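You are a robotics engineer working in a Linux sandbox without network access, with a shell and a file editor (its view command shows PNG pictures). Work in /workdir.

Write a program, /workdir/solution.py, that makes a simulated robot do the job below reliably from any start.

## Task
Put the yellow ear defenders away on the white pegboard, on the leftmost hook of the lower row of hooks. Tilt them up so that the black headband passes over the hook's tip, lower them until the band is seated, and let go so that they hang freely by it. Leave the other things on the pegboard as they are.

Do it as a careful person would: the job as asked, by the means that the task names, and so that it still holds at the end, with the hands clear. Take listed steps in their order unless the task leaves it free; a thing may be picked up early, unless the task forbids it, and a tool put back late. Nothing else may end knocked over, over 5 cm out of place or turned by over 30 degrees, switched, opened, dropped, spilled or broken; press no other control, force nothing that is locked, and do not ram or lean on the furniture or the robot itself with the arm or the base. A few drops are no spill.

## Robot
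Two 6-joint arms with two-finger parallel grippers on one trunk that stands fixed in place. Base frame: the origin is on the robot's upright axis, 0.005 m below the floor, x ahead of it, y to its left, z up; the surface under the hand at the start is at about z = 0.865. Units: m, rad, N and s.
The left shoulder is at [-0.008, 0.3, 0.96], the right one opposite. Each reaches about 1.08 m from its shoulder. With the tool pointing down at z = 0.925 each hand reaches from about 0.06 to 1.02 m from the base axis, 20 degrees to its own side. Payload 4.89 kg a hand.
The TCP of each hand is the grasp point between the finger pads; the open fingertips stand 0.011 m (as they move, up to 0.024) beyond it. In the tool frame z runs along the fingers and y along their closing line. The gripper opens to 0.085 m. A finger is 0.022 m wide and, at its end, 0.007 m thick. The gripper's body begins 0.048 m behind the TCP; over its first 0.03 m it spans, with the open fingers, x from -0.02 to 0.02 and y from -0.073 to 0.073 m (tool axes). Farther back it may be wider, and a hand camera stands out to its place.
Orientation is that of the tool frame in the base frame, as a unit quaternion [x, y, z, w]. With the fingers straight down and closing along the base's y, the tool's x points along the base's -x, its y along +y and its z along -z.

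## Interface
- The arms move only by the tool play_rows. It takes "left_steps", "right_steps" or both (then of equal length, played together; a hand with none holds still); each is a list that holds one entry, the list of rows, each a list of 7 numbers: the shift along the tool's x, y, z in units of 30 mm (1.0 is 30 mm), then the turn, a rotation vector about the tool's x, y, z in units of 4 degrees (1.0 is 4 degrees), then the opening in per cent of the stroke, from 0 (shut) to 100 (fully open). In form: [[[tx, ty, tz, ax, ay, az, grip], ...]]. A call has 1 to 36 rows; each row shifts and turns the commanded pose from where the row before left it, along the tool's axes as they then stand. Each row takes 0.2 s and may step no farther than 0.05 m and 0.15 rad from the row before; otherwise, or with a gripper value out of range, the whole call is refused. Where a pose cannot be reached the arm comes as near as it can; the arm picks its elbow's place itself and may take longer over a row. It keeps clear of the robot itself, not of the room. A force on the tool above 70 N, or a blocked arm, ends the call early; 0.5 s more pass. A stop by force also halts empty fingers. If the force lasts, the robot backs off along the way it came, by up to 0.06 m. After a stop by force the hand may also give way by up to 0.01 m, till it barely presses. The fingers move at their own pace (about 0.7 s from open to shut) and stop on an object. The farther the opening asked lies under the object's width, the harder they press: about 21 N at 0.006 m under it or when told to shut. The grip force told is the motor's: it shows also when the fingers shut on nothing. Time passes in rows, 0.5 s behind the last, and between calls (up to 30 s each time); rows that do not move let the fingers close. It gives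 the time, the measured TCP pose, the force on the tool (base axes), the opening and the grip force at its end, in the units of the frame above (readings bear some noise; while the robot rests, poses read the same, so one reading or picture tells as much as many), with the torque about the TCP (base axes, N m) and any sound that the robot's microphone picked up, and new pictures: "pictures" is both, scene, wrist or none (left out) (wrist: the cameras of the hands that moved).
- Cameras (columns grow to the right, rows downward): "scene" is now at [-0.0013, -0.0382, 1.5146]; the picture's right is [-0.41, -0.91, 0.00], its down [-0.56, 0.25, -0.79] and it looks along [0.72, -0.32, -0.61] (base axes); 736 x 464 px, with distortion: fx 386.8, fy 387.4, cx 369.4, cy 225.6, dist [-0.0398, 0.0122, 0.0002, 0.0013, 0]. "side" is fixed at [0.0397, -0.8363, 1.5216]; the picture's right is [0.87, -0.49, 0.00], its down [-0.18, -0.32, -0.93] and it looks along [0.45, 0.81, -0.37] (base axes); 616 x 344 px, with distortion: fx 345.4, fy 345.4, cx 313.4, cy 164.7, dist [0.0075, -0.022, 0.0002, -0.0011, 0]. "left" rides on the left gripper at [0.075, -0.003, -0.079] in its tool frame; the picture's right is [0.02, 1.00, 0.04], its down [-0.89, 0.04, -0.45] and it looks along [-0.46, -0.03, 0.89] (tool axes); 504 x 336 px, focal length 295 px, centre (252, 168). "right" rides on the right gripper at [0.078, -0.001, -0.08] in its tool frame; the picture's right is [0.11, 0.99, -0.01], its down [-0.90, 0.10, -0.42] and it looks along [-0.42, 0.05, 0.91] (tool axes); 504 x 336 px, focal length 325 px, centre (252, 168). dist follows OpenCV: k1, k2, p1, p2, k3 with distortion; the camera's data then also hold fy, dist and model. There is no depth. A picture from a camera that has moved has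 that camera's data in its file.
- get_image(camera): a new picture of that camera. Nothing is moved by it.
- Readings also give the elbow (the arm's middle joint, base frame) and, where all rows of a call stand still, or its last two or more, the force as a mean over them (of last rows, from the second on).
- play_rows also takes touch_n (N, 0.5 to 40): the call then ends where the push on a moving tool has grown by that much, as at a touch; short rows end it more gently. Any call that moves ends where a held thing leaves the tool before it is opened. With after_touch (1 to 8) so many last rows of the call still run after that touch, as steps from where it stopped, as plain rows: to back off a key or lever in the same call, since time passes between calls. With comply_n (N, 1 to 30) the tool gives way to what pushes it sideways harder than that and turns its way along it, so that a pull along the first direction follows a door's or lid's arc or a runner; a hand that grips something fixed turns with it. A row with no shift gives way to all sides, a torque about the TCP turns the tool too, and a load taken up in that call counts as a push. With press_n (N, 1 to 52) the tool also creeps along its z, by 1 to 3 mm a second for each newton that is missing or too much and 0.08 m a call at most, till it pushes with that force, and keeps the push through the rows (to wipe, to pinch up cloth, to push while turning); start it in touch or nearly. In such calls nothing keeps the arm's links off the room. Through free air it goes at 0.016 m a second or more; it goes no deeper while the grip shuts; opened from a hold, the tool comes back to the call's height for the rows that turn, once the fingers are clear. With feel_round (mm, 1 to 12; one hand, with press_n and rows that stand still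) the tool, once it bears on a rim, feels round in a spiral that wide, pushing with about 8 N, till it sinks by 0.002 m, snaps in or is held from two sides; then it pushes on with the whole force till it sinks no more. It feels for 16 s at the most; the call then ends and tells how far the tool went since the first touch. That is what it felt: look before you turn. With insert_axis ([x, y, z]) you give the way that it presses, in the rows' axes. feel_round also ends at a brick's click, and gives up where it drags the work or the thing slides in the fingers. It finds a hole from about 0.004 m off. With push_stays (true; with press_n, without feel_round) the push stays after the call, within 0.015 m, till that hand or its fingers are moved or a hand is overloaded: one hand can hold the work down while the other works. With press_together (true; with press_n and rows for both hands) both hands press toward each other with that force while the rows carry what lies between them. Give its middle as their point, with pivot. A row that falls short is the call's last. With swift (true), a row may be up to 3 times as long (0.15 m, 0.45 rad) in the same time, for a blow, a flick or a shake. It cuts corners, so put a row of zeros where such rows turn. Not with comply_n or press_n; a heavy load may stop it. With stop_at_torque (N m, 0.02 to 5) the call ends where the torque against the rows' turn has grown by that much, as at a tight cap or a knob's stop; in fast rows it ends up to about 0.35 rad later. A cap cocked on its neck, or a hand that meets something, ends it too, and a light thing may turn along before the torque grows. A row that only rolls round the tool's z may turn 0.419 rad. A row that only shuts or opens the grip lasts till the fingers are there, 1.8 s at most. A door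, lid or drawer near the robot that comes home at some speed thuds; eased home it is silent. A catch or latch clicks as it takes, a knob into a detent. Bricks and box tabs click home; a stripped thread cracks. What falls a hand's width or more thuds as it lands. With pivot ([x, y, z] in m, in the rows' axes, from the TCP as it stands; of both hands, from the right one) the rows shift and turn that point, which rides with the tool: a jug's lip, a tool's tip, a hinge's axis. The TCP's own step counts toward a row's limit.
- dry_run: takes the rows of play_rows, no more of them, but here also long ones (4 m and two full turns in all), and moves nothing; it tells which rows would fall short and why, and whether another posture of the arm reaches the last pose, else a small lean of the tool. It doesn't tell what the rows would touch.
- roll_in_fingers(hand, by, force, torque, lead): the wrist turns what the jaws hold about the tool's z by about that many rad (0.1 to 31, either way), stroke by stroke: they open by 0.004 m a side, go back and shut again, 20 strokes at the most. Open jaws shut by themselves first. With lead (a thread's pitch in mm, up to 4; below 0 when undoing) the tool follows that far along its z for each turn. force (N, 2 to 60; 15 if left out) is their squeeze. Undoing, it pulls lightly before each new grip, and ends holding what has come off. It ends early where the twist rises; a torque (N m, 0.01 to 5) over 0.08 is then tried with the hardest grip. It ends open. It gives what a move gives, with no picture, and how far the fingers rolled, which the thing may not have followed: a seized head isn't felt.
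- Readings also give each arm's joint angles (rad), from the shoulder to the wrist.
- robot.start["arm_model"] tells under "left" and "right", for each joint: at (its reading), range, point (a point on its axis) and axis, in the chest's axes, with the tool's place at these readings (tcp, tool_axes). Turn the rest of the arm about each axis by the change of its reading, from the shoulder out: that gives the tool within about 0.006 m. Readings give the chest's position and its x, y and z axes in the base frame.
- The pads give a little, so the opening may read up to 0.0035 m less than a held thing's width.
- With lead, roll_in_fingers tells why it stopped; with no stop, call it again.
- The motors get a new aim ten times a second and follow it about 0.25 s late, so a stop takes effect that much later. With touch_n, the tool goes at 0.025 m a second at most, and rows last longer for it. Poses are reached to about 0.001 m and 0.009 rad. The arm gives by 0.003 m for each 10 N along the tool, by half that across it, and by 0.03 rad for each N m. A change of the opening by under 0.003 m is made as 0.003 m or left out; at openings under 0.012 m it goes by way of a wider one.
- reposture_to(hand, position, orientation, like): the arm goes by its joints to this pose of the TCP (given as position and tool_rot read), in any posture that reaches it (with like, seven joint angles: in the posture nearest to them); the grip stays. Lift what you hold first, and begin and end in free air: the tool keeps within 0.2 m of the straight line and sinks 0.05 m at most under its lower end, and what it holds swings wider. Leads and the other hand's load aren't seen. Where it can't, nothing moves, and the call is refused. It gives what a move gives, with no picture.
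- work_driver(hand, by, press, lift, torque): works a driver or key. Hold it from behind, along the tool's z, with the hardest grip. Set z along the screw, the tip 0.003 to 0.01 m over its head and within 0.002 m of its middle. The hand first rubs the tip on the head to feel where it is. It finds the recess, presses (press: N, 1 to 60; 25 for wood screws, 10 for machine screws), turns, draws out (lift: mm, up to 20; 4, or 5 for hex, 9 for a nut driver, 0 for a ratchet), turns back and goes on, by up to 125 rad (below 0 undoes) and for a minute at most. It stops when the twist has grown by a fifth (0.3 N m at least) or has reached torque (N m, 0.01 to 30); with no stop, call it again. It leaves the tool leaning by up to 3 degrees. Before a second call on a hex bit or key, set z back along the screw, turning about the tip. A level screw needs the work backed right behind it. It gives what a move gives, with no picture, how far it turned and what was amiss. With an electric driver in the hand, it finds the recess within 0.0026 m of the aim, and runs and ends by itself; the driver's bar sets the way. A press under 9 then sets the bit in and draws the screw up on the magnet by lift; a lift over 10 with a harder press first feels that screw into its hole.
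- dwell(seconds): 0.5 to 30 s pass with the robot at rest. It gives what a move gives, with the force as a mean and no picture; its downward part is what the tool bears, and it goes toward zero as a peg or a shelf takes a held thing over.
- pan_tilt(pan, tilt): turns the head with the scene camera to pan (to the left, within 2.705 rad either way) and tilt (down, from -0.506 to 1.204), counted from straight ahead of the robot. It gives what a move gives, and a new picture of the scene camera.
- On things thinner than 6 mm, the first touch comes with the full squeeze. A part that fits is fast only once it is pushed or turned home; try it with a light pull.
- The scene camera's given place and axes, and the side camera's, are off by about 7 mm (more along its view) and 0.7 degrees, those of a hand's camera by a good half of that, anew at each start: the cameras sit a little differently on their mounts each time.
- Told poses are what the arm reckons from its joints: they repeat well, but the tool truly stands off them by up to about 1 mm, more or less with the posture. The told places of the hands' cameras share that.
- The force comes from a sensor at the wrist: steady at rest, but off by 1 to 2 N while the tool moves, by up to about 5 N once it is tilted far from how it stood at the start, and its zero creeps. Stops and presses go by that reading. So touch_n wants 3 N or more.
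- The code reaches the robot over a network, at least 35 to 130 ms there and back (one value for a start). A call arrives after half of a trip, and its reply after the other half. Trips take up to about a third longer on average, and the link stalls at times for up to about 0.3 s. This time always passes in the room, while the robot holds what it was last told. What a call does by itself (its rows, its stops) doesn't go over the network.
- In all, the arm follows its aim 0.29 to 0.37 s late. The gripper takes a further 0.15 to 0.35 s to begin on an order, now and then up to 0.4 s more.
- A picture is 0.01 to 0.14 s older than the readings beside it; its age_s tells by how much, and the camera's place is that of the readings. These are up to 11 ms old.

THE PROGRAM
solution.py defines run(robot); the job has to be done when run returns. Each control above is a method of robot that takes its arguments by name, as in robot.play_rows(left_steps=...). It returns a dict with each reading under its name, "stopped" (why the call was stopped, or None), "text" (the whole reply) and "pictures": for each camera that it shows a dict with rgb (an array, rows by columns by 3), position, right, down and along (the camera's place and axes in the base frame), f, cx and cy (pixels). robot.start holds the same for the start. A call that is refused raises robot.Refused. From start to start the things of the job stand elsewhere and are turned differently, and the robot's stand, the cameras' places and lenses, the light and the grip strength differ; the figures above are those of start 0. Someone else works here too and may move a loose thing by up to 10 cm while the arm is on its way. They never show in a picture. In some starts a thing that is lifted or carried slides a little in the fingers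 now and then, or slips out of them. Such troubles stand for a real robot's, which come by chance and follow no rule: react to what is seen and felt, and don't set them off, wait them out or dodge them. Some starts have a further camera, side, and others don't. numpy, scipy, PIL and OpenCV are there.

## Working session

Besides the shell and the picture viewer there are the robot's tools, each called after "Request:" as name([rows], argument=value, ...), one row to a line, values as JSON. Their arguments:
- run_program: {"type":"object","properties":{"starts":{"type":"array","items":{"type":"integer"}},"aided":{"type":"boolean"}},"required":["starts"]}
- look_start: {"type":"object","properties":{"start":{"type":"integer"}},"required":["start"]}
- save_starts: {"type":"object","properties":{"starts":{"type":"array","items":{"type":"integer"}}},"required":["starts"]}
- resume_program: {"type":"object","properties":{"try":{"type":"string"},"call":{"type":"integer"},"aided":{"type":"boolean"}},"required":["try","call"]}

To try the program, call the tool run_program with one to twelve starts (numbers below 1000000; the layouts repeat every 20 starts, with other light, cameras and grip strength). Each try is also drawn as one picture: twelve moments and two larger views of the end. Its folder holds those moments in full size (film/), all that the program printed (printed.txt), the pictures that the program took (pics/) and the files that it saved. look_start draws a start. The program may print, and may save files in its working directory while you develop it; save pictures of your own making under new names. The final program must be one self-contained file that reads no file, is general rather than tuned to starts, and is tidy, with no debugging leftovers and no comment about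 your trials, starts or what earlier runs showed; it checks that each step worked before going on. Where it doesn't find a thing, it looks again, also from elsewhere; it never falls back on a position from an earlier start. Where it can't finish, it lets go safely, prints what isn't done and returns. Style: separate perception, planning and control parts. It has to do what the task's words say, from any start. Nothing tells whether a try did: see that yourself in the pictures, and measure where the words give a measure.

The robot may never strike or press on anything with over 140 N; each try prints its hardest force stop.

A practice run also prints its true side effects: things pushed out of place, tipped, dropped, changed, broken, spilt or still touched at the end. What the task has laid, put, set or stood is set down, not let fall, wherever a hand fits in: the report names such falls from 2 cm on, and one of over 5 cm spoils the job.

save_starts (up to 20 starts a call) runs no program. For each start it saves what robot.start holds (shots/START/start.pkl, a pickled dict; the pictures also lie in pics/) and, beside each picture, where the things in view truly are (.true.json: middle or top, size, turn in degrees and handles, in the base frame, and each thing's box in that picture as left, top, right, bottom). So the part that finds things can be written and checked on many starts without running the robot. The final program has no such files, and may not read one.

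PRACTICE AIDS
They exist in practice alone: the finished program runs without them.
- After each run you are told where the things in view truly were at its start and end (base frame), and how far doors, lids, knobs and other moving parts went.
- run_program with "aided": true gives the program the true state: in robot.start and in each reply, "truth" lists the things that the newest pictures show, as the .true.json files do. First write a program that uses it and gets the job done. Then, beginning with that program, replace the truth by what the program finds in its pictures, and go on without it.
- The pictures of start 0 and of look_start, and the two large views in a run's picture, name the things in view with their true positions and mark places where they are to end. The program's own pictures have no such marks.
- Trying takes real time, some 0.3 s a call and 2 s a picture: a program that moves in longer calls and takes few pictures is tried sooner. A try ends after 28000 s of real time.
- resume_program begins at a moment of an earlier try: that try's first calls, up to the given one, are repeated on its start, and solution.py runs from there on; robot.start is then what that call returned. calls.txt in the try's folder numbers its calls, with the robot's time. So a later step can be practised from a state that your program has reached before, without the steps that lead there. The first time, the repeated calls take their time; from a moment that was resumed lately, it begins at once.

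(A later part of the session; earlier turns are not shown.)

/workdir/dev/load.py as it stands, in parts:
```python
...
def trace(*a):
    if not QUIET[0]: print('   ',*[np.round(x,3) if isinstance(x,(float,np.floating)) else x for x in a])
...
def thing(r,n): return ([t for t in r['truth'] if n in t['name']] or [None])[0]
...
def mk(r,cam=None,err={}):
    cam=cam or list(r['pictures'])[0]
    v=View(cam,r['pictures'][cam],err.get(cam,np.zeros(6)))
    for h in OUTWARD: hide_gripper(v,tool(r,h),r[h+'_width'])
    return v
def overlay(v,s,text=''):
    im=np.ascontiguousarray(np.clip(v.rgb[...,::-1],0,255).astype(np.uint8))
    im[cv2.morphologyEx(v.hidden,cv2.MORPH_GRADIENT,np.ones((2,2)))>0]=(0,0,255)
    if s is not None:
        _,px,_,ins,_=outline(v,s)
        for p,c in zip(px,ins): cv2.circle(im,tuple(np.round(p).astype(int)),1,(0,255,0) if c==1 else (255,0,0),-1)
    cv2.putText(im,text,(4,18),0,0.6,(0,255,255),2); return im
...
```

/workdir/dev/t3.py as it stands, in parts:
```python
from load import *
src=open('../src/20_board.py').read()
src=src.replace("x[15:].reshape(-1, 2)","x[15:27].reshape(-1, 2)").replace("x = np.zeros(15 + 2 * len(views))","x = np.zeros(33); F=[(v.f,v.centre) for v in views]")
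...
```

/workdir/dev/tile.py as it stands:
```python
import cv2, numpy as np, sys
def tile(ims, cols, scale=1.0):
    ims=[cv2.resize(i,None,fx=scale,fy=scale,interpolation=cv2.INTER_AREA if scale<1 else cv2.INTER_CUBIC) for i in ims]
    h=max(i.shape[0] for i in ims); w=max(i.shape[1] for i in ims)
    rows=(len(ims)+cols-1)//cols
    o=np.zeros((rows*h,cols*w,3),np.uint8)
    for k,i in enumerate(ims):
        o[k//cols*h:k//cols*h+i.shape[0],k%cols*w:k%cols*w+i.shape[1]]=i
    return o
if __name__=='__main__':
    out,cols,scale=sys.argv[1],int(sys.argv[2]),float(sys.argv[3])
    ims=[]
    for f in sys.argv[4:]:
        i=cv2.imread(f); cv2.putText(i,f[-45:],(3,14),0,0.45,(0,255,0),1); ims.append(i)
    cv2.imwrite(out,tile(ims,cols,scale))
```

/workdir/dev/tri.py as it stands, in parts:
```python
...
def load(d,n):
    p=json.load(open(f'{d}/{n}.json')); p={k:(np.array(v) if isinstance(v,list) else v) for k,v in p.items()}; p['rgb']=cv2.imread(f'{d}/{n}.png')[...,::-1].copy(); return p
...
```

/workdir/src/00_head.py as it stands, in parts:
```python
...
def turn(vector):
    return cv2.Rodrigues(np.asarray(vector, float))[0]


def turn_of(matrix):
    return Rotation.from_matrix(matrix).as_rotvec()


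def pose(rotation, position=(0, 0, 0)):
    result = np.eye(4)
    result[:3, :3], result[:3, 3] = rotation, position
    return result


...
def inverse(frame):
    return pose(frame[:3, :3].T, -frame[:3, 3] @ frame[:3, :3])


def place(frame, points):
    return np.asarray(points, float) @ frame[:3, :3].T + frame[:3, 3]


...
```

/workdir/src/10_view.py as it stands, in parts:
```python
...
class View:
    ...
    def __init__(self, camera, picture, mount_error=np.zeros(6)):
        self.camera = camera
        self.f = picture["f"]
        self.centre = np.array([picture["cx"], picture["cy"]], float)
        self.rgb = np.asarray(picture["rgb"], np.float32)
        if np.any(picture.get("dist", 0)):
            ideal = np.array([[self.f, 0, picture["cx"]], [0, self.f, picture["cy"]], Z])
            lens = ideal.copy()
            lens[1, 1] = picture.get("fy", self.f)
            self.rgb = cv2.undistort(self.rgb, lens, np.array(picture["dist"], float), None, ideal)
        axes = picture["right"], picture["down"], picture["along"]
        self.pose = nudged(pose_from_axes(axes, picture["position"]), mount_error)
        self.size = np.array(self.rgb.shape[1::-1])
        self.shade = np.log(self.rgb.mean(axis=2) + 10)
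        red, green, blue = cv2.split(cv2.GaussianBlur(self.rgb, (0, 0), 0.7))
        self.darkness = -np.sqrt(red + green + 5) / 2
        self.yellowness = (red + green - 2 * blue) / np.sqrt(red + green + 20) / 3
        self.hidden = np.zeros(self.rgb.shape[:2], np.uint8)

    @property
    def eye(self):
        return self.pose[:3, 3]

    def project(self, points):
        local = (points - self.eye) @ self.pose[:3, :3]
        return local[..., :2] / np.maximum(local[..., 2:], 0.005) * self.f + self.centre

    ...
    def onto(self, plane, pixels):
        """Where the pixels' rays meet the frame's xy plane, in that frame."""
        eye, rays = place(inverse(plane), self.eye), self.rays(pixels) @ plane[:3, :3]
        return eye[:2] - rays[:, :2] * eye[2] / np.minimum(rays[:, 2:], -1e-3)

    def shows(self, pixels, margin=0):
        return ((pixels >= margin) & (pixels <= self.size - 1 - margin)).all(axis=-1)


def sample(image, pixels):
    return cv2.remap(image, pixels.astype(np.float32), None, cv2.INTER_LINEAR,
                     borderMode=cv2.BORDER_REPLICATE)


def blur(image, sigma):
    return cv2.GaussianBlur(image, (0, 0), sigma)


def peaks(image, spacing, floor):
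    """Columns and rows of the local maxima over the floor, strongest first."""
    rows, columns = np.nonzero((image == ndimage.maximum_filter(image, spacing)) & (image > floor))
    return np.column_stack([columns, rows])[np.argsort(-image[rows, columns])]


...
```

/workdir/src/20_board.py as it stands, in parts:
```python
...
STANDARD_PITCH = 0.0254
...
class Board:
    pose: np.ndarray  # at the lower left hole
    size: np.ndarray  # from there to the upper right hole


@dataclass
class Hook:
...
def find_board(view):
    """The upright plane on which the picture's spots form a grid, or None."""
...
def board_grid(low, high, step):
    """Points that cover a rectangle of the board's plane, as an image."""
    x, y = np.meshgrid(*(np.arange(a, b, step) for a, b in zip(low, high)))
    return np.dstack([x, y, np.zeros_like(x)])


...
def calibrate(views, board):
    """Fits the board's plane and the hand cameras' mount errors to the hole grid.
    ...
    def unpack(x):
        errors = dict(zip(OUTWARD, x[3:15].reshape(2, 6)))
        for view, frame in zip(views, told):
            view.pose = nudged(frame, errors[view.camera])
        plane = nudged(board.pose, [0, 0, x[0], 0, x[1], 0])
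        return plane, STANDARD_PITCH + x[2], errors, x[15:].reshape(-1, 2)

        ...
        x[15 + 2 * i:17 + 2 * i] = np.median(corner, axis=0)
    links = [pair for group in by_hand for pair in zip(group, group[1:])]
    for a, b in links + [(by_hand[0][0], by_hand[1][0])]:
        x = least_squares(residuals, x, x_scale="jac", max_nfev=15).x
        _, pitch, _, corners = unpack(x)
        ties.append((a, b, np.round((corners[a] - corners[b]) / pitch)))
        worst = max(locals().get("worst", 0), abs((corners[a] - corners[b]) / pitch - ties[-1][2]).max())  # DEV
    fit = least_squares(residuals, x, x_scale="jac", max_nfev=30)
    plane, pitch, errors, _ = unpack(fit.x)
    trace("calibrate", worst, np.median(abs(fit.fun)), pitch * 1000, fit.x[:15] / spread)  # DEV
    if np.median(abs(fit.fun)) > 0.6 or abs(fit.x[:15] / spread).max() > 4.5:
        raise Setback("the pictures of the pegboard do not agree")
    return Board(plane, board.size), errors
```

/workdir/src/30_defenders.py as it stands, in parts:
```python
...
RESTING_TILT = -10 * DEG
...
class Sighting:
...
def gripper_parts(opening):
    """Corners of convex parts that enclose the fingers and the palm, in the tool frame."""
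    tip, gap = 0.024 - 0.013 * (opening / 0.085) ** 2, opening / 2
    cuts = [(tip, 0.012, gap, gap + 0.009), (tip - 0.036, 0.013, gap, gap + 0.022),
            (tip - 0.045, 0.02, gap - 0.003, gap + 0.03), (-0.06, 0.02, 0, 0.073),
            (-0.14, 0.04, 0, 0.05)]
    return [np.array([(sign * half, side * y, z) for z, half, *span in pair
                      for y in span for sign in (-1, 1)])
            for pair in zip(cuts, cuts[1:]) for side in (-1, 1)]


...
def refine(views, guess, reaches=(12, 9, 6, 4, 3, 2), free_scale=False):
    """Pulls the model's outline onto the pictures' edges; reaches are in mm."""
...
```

View /workdir/dev/a.png

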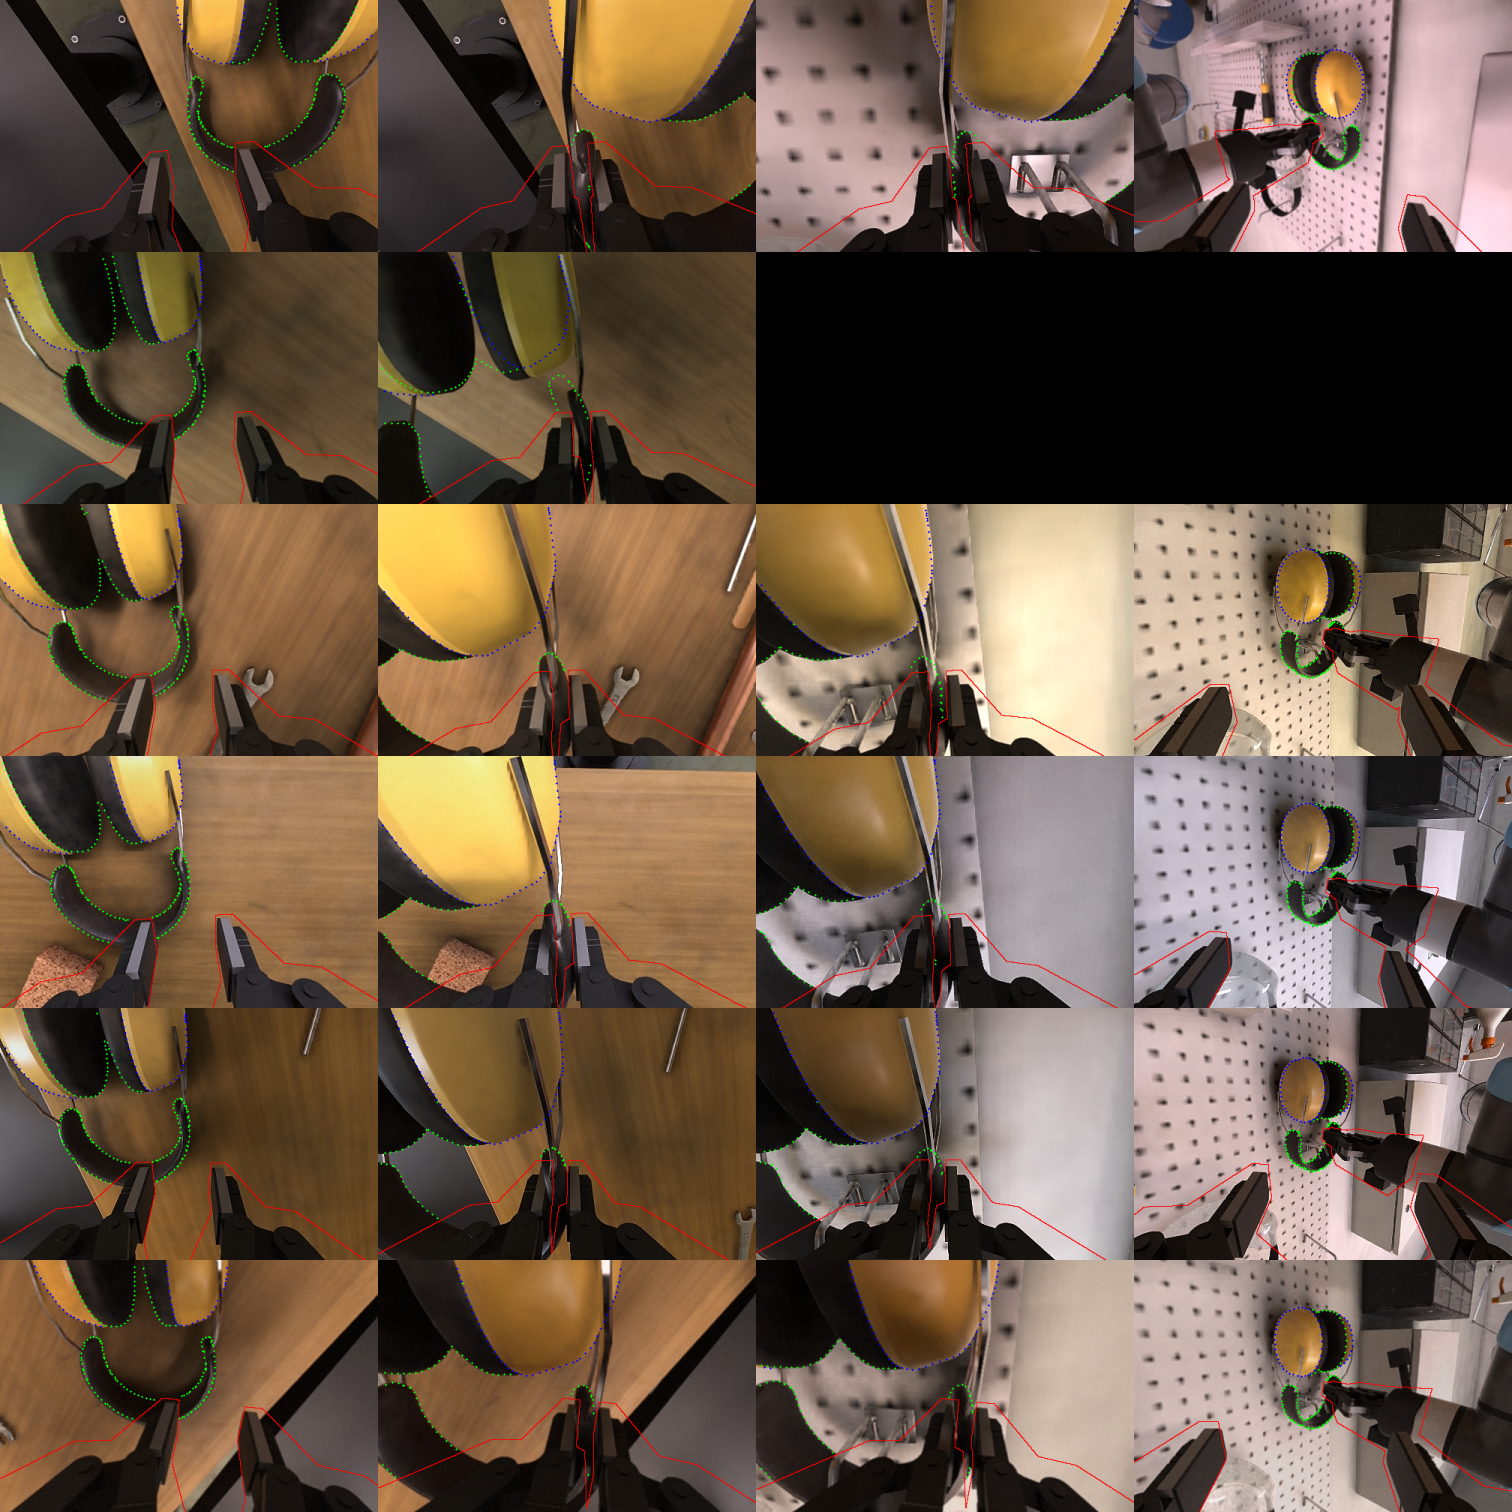

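```bash
cd /workdir/dev; python3 - <<'E'
f='../src/30_defenders.py'; s=open(f).read()
s=s.replace("""    cuts = [(tip, 0.012, gap, gap + 0.009), (tip - 0.036, 0.013, gap, gap + 0.022),
            (tip - 0.045, 0.02, gap - 0.003, gap + 0.03), (-0.06, 0.02, 0, 0.073),
            (-0.14, 0.04, 0, 0.05)]
""","""    cuts = [(tip, 0.012, gap, gap + 0.009), (tip - 0.036, 0.012, gap, gap + 0.014),
            (tip - 0.045, 0.02, gap, gap + 0.018), (-0.06, 0.02, 0, gap + 0.04),
            (-0.14, 0.04, 0, 0.05)]
""")
open(f,'w').write(s)
f='../src/10_view.py'; s=open(f).read()
s=s.replace("""        self.darkness = -np.sqrt(red + green + 5) / 2
        self.yellowness = (red + green - 2 * blue) / np.sqrt(red + green + 20) / 3
""","""        self.yellowness = (red + green - 2 * blue) / np.sqrt(red + green + 20) / 3
        self.darkness = -np.sqrt(red + green + 5) / 3 - self.yellowness
""")
open(f,'w').write(s)
f='../src/20_board.py'; s=open(f).read()
s=s.replace("""    size: np.ndarray  # from there to the upper right hole
""","""    size: np.ndarray  # from there to the upper right hole
    pitch: float = STANDARD_PITCH
""")
s=s.replace("""    plane, pitch, errors, _ = unpack(fit.x)""","""    plane, pitch, errors, corners = unpack(fit.x)""")
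s=s.replace("""    return Board(plane, board.size), errors""","""    first_hole = (corners[min(holes)] + pitch / 2) % pitch - pitch / 2
    return Board(plane @ pose(np.eye(3), [*first_hole, 0]), board.size, pitch), errors""")
open(f,'w').write(s)
E
cat > ../src/25_hook.py <<'E'
def wire_evidence(views, board):
    """A function that tells what share of the views has a thin dark line at board points."""
    kernel = cv2.getStructuringElement(cv2.MORPH_ELLIPSE, (11, 11))
    maps = []
    for view in views:
        lines = np.tanh(cv2.morphologyEx(blur(view.shade, 0.8), cv2.MORPH_BLACKHAT, kernel) / 0.2)
        pixels = np.indices(lines.shape)[::-1].reshape(2, -1).T
        cells = view.onto(board.pose, pixels) / board.pitch
        off_holes = np.linalg.norm(cells - np.round(cells), axis=1).reshape(lines.shape) > 0.22
        maps.append((view, lines, (off_holes & (view.hidden == 0)).astype(np.float32)))

    def evidence(points):
        total, count = 0, 0
        for view, lines, usable in maps:
            pixels = view.project(place(board.pose, points))
            weight = view.shows(pixels) * sample(usable, pixels)
            total, count = total + weight * sample(lines, pixels), count + weight
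        return total / np.maximum(count, 3)

    return evidence


def find_hook(views, board):
    """The leftmost hook of the lowest row, or None.

    A prong is a lone wire that all views see standing out from one point of the board.
    """
    evidence = wire_evidence(views, board)
    outward = np.array([0, 0.06, 1])
    roots = board_grid([-0.02, -0.02], board.size * [0.5, 1], 0.0015)
    score = np.mean([evidence(roots + out * outward) ** 2
                     for out in np.arange(0.02, 0.046, 0.003)], axis=0)
    score -= cv2.dilate(score, cv2.circle(np.zeros((13, 13), np.uint8), (6, 6), 6, 1))
    prongs = np.array([roots[row, column] for column, row in peaks(score, 9, 0.24)])
    trace("prongs", [(*(roots[r, c, :2] * 1000).round().tolist(), round(float(score[r, c]), 2)) for c, r in peaks(score, 9, 0.05)[:7]])  # DEV
    if not len(prongs):
        return None
    lower_row = prongs[prongs[:, 1] < prongs[:, 1].min() + 0.04]
    leftmost = lower_row[lower_row[:, 0].argmin()]
    prongs = prongs[(abs(prongs - leftmost) < [0.045, 0.005, 1]).all(axis=1)]

    def upturned_end(length, angle):
        run = np.arange(0.002, 0.03, 0.001)[:, None] * (turn(-X * angle) @ Z)
        gain = np.cumsum(evidence(prongs[:, None] + length * outward + run).mean(axis=0) - 0.5)
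        return gain.max(), length, run[gain.argmax()]

    gain, length, tip = max((upturned_end(length, angle) for length in np.arange(0.03, 0.12, 0.002)
                             for angle in np.arange(45, 91, 9) * DEG), key=lambda end: end[0])
    trace("hook", len(prongs), gain, length * 1000, tip * 1000)  # DEV
    if gain < 2:
        return None
    return Hook(board.pose @ pose(np.eye(3), prongs.mean(axis=0) + Y * outward * length / 2), length, tip[1])


E
cat > t2.py <<'E'
from load import *
ims=[]
for s in (1,2,3,5,6,7):
    L=pickle.load(open(f'../runs/005_start{s}/log.pkl','rb')); H=thing(L['start'],'hook')
    t=time.time(); b=find_board(mk(L['board']))
    views=[mk(L[f'survey_{h}{i}']) for h in OUTWARD for i in range(3)]
    b,e=calibrate(views,b); hk=find_hook(views,b); print(s,place(inverse(hk.pose),H['top'])*1000,time.time()-t)
    E=thing(L['hover0'],'ear'); R=turn(Z*E['yaw']*DEG)@turn(X*RESTING_TILT); g=Sighting(pose(R,E['handles'][0]-0.0535*R[:,1]))
    V=[mk(L[k],err=e) for k in ('hover0','pre0')]
    for VV,fs in ((V[:1],False),(V[1:],False),(V,False),(V,True)):
        f=refine(VV,g,free_scale=fs); D=inverse(g.pose)@f.pose; print('  lying',D[:3,3]*1000,turn_of(D[:3,:3])/DEG,round(f.scale,3),round(f.quality,2))
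    f=refine(V,g)
    if s in (1,7): ims+=[overlay(v,f) for v in V]
cv2.imwrite('a.png',tile(ims,2,1.5))
E
python3 t2.py | grep -v calibrate
```

```text
    prongs [(51.0, 495.0, 0.53), (42.0, 286.0, 0.45), (63.0, 288.0, 0.44), (309.0, 288.0, 0.27), (229.0, 492.0, 0.17), (193.0, 499.0, 0.13), (250.0, 517.0, 0.12)]
    hook 2 10.472 44.0 [ 0.   17.68 17.68]
1 [-1.08  3.6  34.14] 1.0542936325073242
  lying [ 1.31 -2.09  4.68] [-0.12 -0.06 -0.2 ] 1.0 0.95
  lying [ 2.14 -1.16  4.45] [-0.51  0.19  0.18] 1.0 0.91
  lying [ 2.05 -1.42  4.22] [ 0.24  0.06 -0.5 ] 1.0 0.88
  lying [1.2  0.19 1.52] [-0.19  0.19 -0.15] 1.015 0.91
    prongs [(76.0, 492.0, 0.56), (88.0, 286.0, 0.51), (67.0, 286.0, 0.4), (255.0, 490.0, 0.34), (333.0, 288.0, 0.28), (76.0, 295.0, 0.11), (87.0, 304.0, 0.11)]
    hook 2 9.878 44.0 [ 0.   17.68 17.68]
2 [ 0.05  4.97 32.54] 0.9998941421508789
  lying [-0.95 -2.41  4.31] [-0.09 -0.11 -0.65] 1.0 0.88
  lying [-1.07 -2.18  3.4 ] [-0.63 -0.22 -0.86] 1.0 0.85
  lying [-1.08 -2.19  3.48] [-0.32 -0.17 -0.69] 1.0 0.86
  lying [-0.84 -1.7   2.49] [-0.36 -0.13 -0.72] 1.006 0.85
    prongs [(114.0, 288.0, 0.46), (103.0, 495.0, 0.45), (94.0, 288.0, 0.3), (361.0, 289.0, 0.29), (282.0, 492.0, 0.13), (114.0, 306.0, 0.12), (103.0, 297.0, 0.11)]
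    hook 2 8.35 44.0 [ 0.   17.68 17.68]
3 [ 0.39  5.39 34.63] 0.9998621940612793
  lying [-1.12 -3.88  5.05] [ 0.37 -0.83  0.43] 1.0 0.92
  lying [-0.75 -2.35  4.15] [-0.72 -0.07 -0.32] 1.0 0.88
  lying [-0.98 -2.84  4.4 ] [-0.28 -0.21  0.15] 1.0 0.87
  lying [-0.52 -2.16  3.1 ] [-0.4  -0.17  0.04] 1.008 0.9
    prongs [(87.0, 256.0, 0.59), (76.0, 460.0, 0.45), (66.0, 258.0, 0.44), (330.0, 258.0, 0.26), (252.0, 459.0, 0.24), (85.0, 276.0, 0.13), (268.0, 480.0, 0.12)]
    hook 2 10.004 44.0 [ 0.   16.97 16.97]
5 [-0.7   3.57 33.9 ] 0.9198133945465088
  lying [ 0.44  0.   -0.01] [0.45 0.46 0.33] 1.0 0.96
  lying [ 0.33  0.64 -0.67] [-0.26 -0.49  0.3 ] 1.0 0.93
  lying [ 0.37  0.48 -0.6 ] [ 0.07 -0.27  0.41] 1.0 0.92
  lying [ 0.72  1.01 -1.63] [-0.03 -0.27  0.35] 1.007 0.93
    prongs [(103.0, 468.0, 0.61), (114.0, 261.0, 0.57), (93.0, 261.0, 0.38), (360.0, 262.0, 0.36), (283.0, 468.0, 0.26), (112.0, 279.0, 0.14), (349.0, 193.0, 0.13)]
    hook 2 10.961 44.0 [ 0.   17.68 17.68]
6 [-0.1   3.32 33.9 ] 0.8889553546905518
  lying [-0.72 -1.81  3.03] [ 0.14 -0.19  0.15] 1.0 0.88
  lying [-1.04 -1.05  2.26] [-0.58 -0.37  0.16] 1.0 0.91
  lying [-0.95 -1.15  2.27] [-0.27 -0.37  0.29] 1.0 0.89
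  lying [-0.55 -0.51  1.07] [-0.41 -0.34  0.16] 1.007 0.9
    prongs [(87.0, 283.0, 0.54), (66.0, 283.0, 0.45), (76.0, 487.0, 0.4), (331.0, 285.0, 0.21), (252.0, 484.0, 0.2), (87.0, 301.0, 0.15), (199.0, 481.0, 0.12)]
    hook 2 10.099 44.0 [ 0.   16.97 16.97]
7 [-0.19  4.58 33.82] 0.8682608604431152
  lying [ 1.1   0.51 -4.48] [-3.23 -0.05  0.15] 1.0 0.84
  lying [ 0.65  1.58 -0.58] [-0.4  -0.75 -0.01] 1.0 0.85
  lying [ 0.76  1.38 -0.78] [-0.07 -0.6   0.29] 1.0 0.87
  lying [ 1.35  2.62 -2.92] [-0.14 -0.65  0.18] 1.013 0.88
```

View /workdir/dev/a.png

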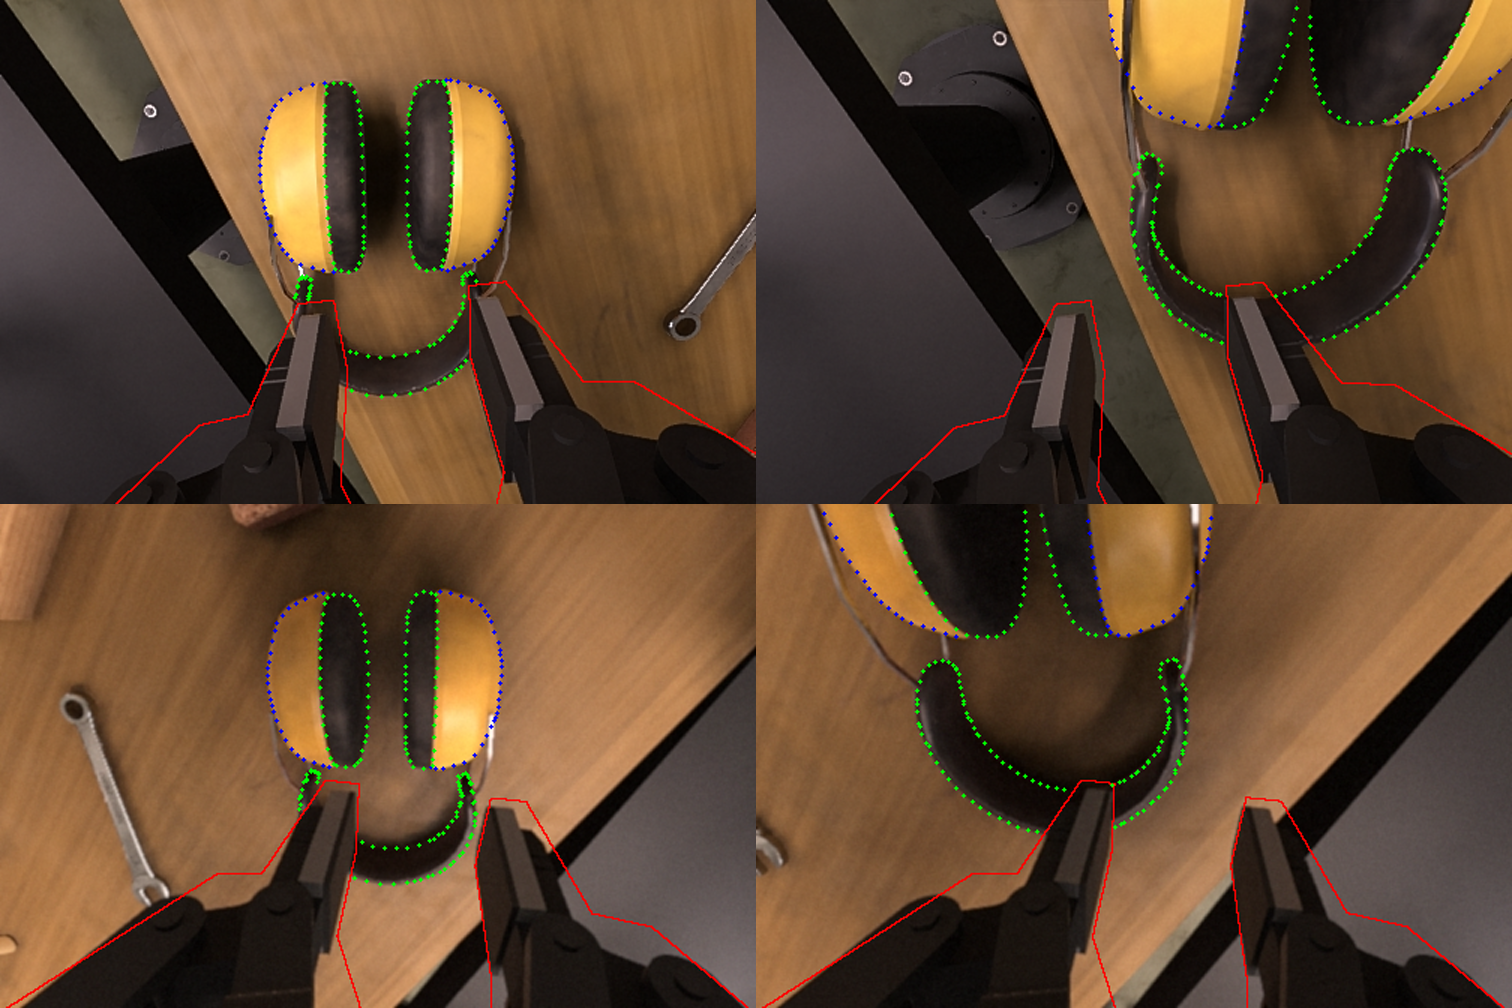

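```bash
cd /workdir && ls . src dev runs && cat src/00_head.py src/10_view.py src/20_board.py
```

```text
.:
dev
pics
runs
shots
solution.py
src
start0

dev:
a.png
b.png
base.py
c.png
ex1.py
ex2.py
ex3.py
load.py
reach.py
shape.pkl
shape.py
t1.py
t2.py
t3.py
tile.py
tri.py
v1.py

runs:
002_start1
003_start0
004_start4
004_start8
005_start1
005_start2
005_start3
005_start5
005_start6
005_start7

src:
00_head.py
10_view.py
20_board.py
25_hook.py
30_defenders.py
"""Hang the ear defenders by their band on the pegboard's lower left hook.

The pegboard and the hanging defenders share one convention of axes: x to the
right, y up, z out of the board. Poses are 4x4 matrices; units are m and rad.
"""
from dataclasses import dataclass

import cv2
import numpy as np
from scipy import ndimage
from scipy.optimize import least_squares
from scipy.sparse import coo_matrix, csgraph
from scipy.spatial import cKDTree
from scipy.spatial.transform import Rotation

X, Y, Z = np.eye(3)
DEG = np.pi / 180
OUTWARD = {"left": 1, "right": -1}
OTHER = {"left": "right", "right": "left"}


class Setback(Exception):
    """A step did not work out."""


# --------------------------------------------------------------------------
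# Geometry
# --------------------------------------------------------------------------

def unit(vector):
    return np.asarray(vector, float) / max(np.linalg.norm(vector), 1e-12)


def turn(vector):
    return cv2.Rodrigues(np.asarray(vector, float))[0]


def turn_of(matrix):
    return Rotation.from_matrix(matrix).as_rotvec()


def pose(rotation, position=(0, 0, 0)):
    result = np.eye(4)
    result[:3, :3], result[:3, 3] = rotation, position
    return result


def pose_from_axes(axes, position):
    return pose(turn(turn_of(np.column_stack(axes))), position)


def inverse(frame):
    return pose(frame[:3, :3].T, -frame[:3, 3] @ frame[:3, :3])


def place(frame, points):
    return np.asarray(points, float) @ frame[:3, :3].T + frame[:3, 3]


def shifted(frame, offset):
    return pose(frame[:3, :3], frame[:3, 3] + offset)


def nudged(frame, change):
    """The frame after a shift and a turn (six numbers) in its own axes."""
    return frame @ pose(turn(change[3:6]), change[:3])


def separation(a, b):
    """Distance and angle between two poses."""
    step = inverse(a) @ b
    return np.linalg.norm(step[:3, 3]), np.linalg.norm(turn_of(step[:3, :3]))


def upright(yaw):
    """Axes of a wall that faces the robot when yaw is zero."""
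    return turn(Z * yaw) @ np.column_stack([-Y, Z, -X])


# --------------------------------------------------------------------------
# Perception: pictures
# --------------------------------------------------------------------------

class View:
    """An undistorted picture with its pinhole camera."""

    def __init__(self, camera, picture, mount_error=np.zeros(6)):
        self.camera = camera
        self.f = picture["f"]
        self.centre = np.array([picture["cx"], picture["cy"]], float)
        self.rgb = np.asarray(picture["rgb"], np.float32)
        if np.any(picture.get("dist", 0)):
            ideal = np.array([[self.f, 0, picture["cx"]], [0, self.f, picture["cy"]], Z])
            lens = ideal.copy()
            lens[1, 1] = picture.get("fy", self.f)
            self.rgb = cv2.undistort(self.rgb, lens, np.array(picture["dist"], float), None, ideal)
        axes = picture["right"], picture["down"], picture["along"]
        self.pose = nudged(pose_from_axes(axes, picture["position"]), mount_error)
        self.size = np.array(self.rgb.shape[1::-1])
        self.shade = np.log(self.rgb.mean(axis=2) + 10)
        red, green, blue = cv2.split(cv2.GaussianBlur(self.rgb, (0, 0), 0.7))
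        self.yellowness = (red + green - 2 * blue) / np.sqrt(red + green + 20) / 3
        self.darkness = -np.sqrt(red + green + 5) / 3 - self.yellowness
        self.hidden = np.zeros(self.rgb.shape[:2], np.uint8)

    @property
    def eye(self):
        return self.pose[:3, 3]

    def project(self, points):
        local = (points - self.eye) @ self.pose[:3, :3]
        return local[..., :2] / np.maximum(local[..., 2:], 0.005) * self.f + self.centre

    def rays(self, pixels):
        flat = (np.atleast_2d(pixels) - self.centre) / self.f
        return np.column_stack([flat, np.ones(len(flat))]) @ self.pose[:3, :3].T

    def onto(self, plane, pixels):
        """Where the pixels' rays meet the frame's xy plane, in that frame."""
        eye, rays = place(inverse(plane), self.eye), self.rays(pixels) @ plane[:3, :3]
        return eye[:2] - rays[:, :2] * eye[2] / np.minimum(rays[:, 2:], -1e-3)

    def shows(self, pixels, margin=0):
        return ((pixels >= margin) & (pixels <= self.size - 1 - margin)).all(axis=-1)


def sample(image, pixels):
    return cv2.remap(image, pixels.astype(np.float32), None, cv2.INTER_LINEAR,
                     borderMode=cv2.BORDER_REPLICATE)


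def blur(image, sigma):
    return cv2.GaussianBlur(image, (0, 0), sigma)


def peaks(image, spacing, floor):
    """Columns and rows of the local maxima over the floor, strongest first."""
    rows, columns = np.nonzero((image == ndimage.maximum_filter(image, spacing)) & (image > floor))
    return np.column_stack([columns, rows])[np.argsort(-image[rows, columns])]


def fill_hull(image, pixels, value):
    """Paints the convex hull of the pixels and returns its corners' indices."""
    hull = cv2.convexHull(pixels.astype(np.float32), returnPoints=False).ravel()
    cv2.fillConvexPoly(image, np.round(pixels[hull] * 16).astype(np.int32), value, shift=4)
    return hull


# --------------------------------------------------------------------------
# Perception: the pegboard and its hooks
# --------------------------------------------------------------------------

STANDARD_PITCH = 0.0254


@dataclass
class Board:
    pose: np.ndarray  # at the lower left hole
    size: np.ndarray  # from there to the upper right hole
    pitch: float = STANDARD_PITCH


@dataclass
class Hook:
    pose: np.ndarray  # on the board, between the prongs and level with them
    length: float     # from the board to the bend
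    rise: float       # of the tip over the bend


def dark_spots(shade, sigma):
    """Sub-pixel centres of small round dark spots."""
    response = blur(shade, 2 * sigma) - blur(shade, sigma)
    spots = peaks(response, 2 * round(1.5 * sigma) + 1, 0.015)
    dy, dx = np.gradient(response)
    (dxy, dxx), dyy = np.gradient(dx), np.gradient(dy, axis=0)
    dx, dy, dxx, dxy, dyy = (d[spots[:, 1], spots[:, 0]] for d in (dx, dy, dxx, dxy, dyy))
    determinant = dxx * dyy - dxy ** 2
    is_round = determinant > 0.17 * (dxx + dyy) ** 2
    step = np.column_stack([dxy * dy - dyy * dx, dxy * dx - dxx * dy])
    return spots[is_round] + step[is_round] / determinant[is_round, None]


def largest_grid(points, pitch):
    """Indices, and columns and rows, of the points in the largest square grid."""
    pairs = cKDTree(points).query_pairs(1.2 * pitch, output_type="ndarray")
    steps = np.sort(abs(points[pairs[:, 0]] - points[pairs[:, 1]]), axis=1) / pitch
    pairs = pairs[np.linalg.norm(steps - [0, 1], axis=1) < 0.16]
    if not len(pairs):
        return np.zeros(0, int), np.zeros((0, 2))
    graph = coo_matrix((np.ones(len(pairs)), pairs.T), (len(points),) * 2).tocsr()
    groups = csgraph.connected_components(graph, directed=False)[1]
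    seed = np.argmax(groups == np.bincount(groups).argmax())
    order, parent = csgraph.breadth_first_order(graph, seed, directed=False)
    cells = np.zeros_like(points)
    for i in order[1:]:
        cells[i] = cells[parent[i]] + np.round((points[i] - points[parent[i]]) / pitch)
    return order, cells[order]


def find_board(view):
    """The upright plane on which the picture's spots form a grid, or None."""
    spots = dark_spots(view.shade, 1.0)
    if len(spots) < 100:
        return None
    neighbours = cKDTree(spots).query(spots, 5)[1][:, 1:]

    def wall(yaw, distance):
        return pose(upright(yaw), view.eye - distance * upright(yaw)[:, 2])

    def evenness(yaw):
        points = view.onto(wall(yaw, 1.0), spots)
        gaps = np.linalg.norm(points[neighbours] - points[:, None], axis=2) + 1e-9
        counts, edges = np.histogram(np.log(STANDARD_PITCH / gaps), 400, (-0.6, 0.6))
        counts = ndimage.gaussian_filter1d(counts.astype(float), 10)
        return counts.max(), yaw, np.exp(edges[counts.argmax():][:2].mean())

    plane = wall(*max(evenness(yaw) for yaw in np.arange(-30, 30, 0.5) * DEG)[1:])
    points = view.onto(plane, spots)
    members, cells = largest_grid(points, STANDARD_PITCH)
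    if len(members) < 100:
        return None
    in_full_line = ((cells[:, None] == cells).sum(axis=1) >= 5).all(axis=1)
    holes = points[members][in_full_line]
    return Board(plane @ pose(np.eye(3), [*holes.min(axis=0), 0]), np.ptp(holes, axis=0))


def board_grid(low, high, step):
    """Points that cover a rectangle of the board's plane, as an image."""
    x, y = np.meshgrid(*(np.arange(a, b, step) for a, b in zip(low, high)))
    return np.dstack([x, y, np.zeros_like(x)])


def find_holes(view, board):
    """Pixels, and columns and rows, of the holes in a hand camera's picture."""
    step, rim = 0.0015, 0.05
    points = place(board.pose, board_grid([-rim, -rim], board.size + rim, step))
    spots = dark_spots(sample(view.shade, view.project(points)), 2.2) * step - rim
    points = place(board.pose, np.column_stack([spots, np.zeros(len(spots))]))
    pixels = view.project(points)
    clear = view.shows(pixels, 6) & (np.linalg.norm(points - view.eye, axis=1) < 0.6)
    members, cells = largest_grid(spots[clear], STANDARD_PITCH)
    return pixels[clear][members], cells


def calibrate(views, board):
    """Fits the board's plane and the hand cameras' mount errors to the hole grid.

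    Each picture numbers the holes from a corner of its own. Pair by pair these
    corners are tied a whole number of holes apart, the surest pair first.
    The views are left with their corrected poses.
    """
    told = [view.pose for view in views]
    holes = {i: find_holes(view, board) for i, view in enumerate(views)}
    holes = {i: found for i, found in holes.items() if len(found[0]) >= 40}
    by_hand = [[i for i in holes if views[i].camera == hand] for hand in OUTWARD]
    if min(map(len, by_hand)) < 2:
        raise Setback("the hand cameras do not show the pegboard's holes")

    def unpack(x):
        errors = dict(zip(OUTWARD, x[3:15].reshape(2, 6)))
        for view, frame in zip(views, told):
            view.pose = nudged(frame, errors[view.camera])
        plane = nudged(board.pose, [0, 0, x[0], 0, x[1], 0])
        return plane, STANDARD_PITCH + x[2], errors, x[15:].reshape(-1, 2)

    def residuals(x):
        plane, pitch, _, corners = unpack(x)
        misses = np.concatenate([(views[i].onto(plane, pixels) - corners[i]) / pitch - cells
                                 for i, (pixels, cells) in holes.items()]).ravel() / 0.06
        slack = [(corners[a] - corners[b] - pitch * count) / 1e-5 for a, b, count in ties]
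        return np.concatenate([np.arcsinh(misses), x[:15] / spread, *slack])

    spread = np.array([0.05, 0.1, 0.001] + 2 * ([0.004] * 3 + [0.007] * 3))
    ties = []
    x = np.zeros(15 + 2 * len(views))
    for i, (pixels, cells) in holes.items():
        corner = views[i].onto(board.pose, pixels) - STANDARD_PITCH * cells
        x[15 + 2 * i:17 + 2 * i] = np.median(corner, axis=0)
    links = [pair for group in by_hand for pair in zip(group, group[1:])]
    for a, b in links + [(by_hand[0][0], by_hand[1][0])]:
        x = least_squares(residuals, x, x_scale="jac", max_nfev=15).x
        _, pitch, _, corners = unpack(x)
        ties.append((a, b, np.round((corners[a] - corners[b]) / pitch)))
        worst = max(locals().get("worst", 0), abs((corners[a] - corners[b]) / pitch - ties[-1][2]).max())  # DEV
    fit = least_squares(residuals, x, x_scale="jac", max_nfev=30)
    plane, pitch, errors, corners = unpack(fit.x)
    trace("calibrate", worst, np.median(abs(fit.fun)), pitch * 1000, fit.x[:15] / spread)  # DEV
    if np.median(abs(fit.fun)) > 0.6 or abs(fit.x[:15] / spread).max() > 4.5:
        raise Setback("the pictures of the pegboard do not agree")
    first_hole = (corners[min(holes)] + pitch / 2) % pitch - pitch / 2
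    return Board(plane @ pose(np.eye(3), [*first_hole, 0]), board.size, pitch), errors
```

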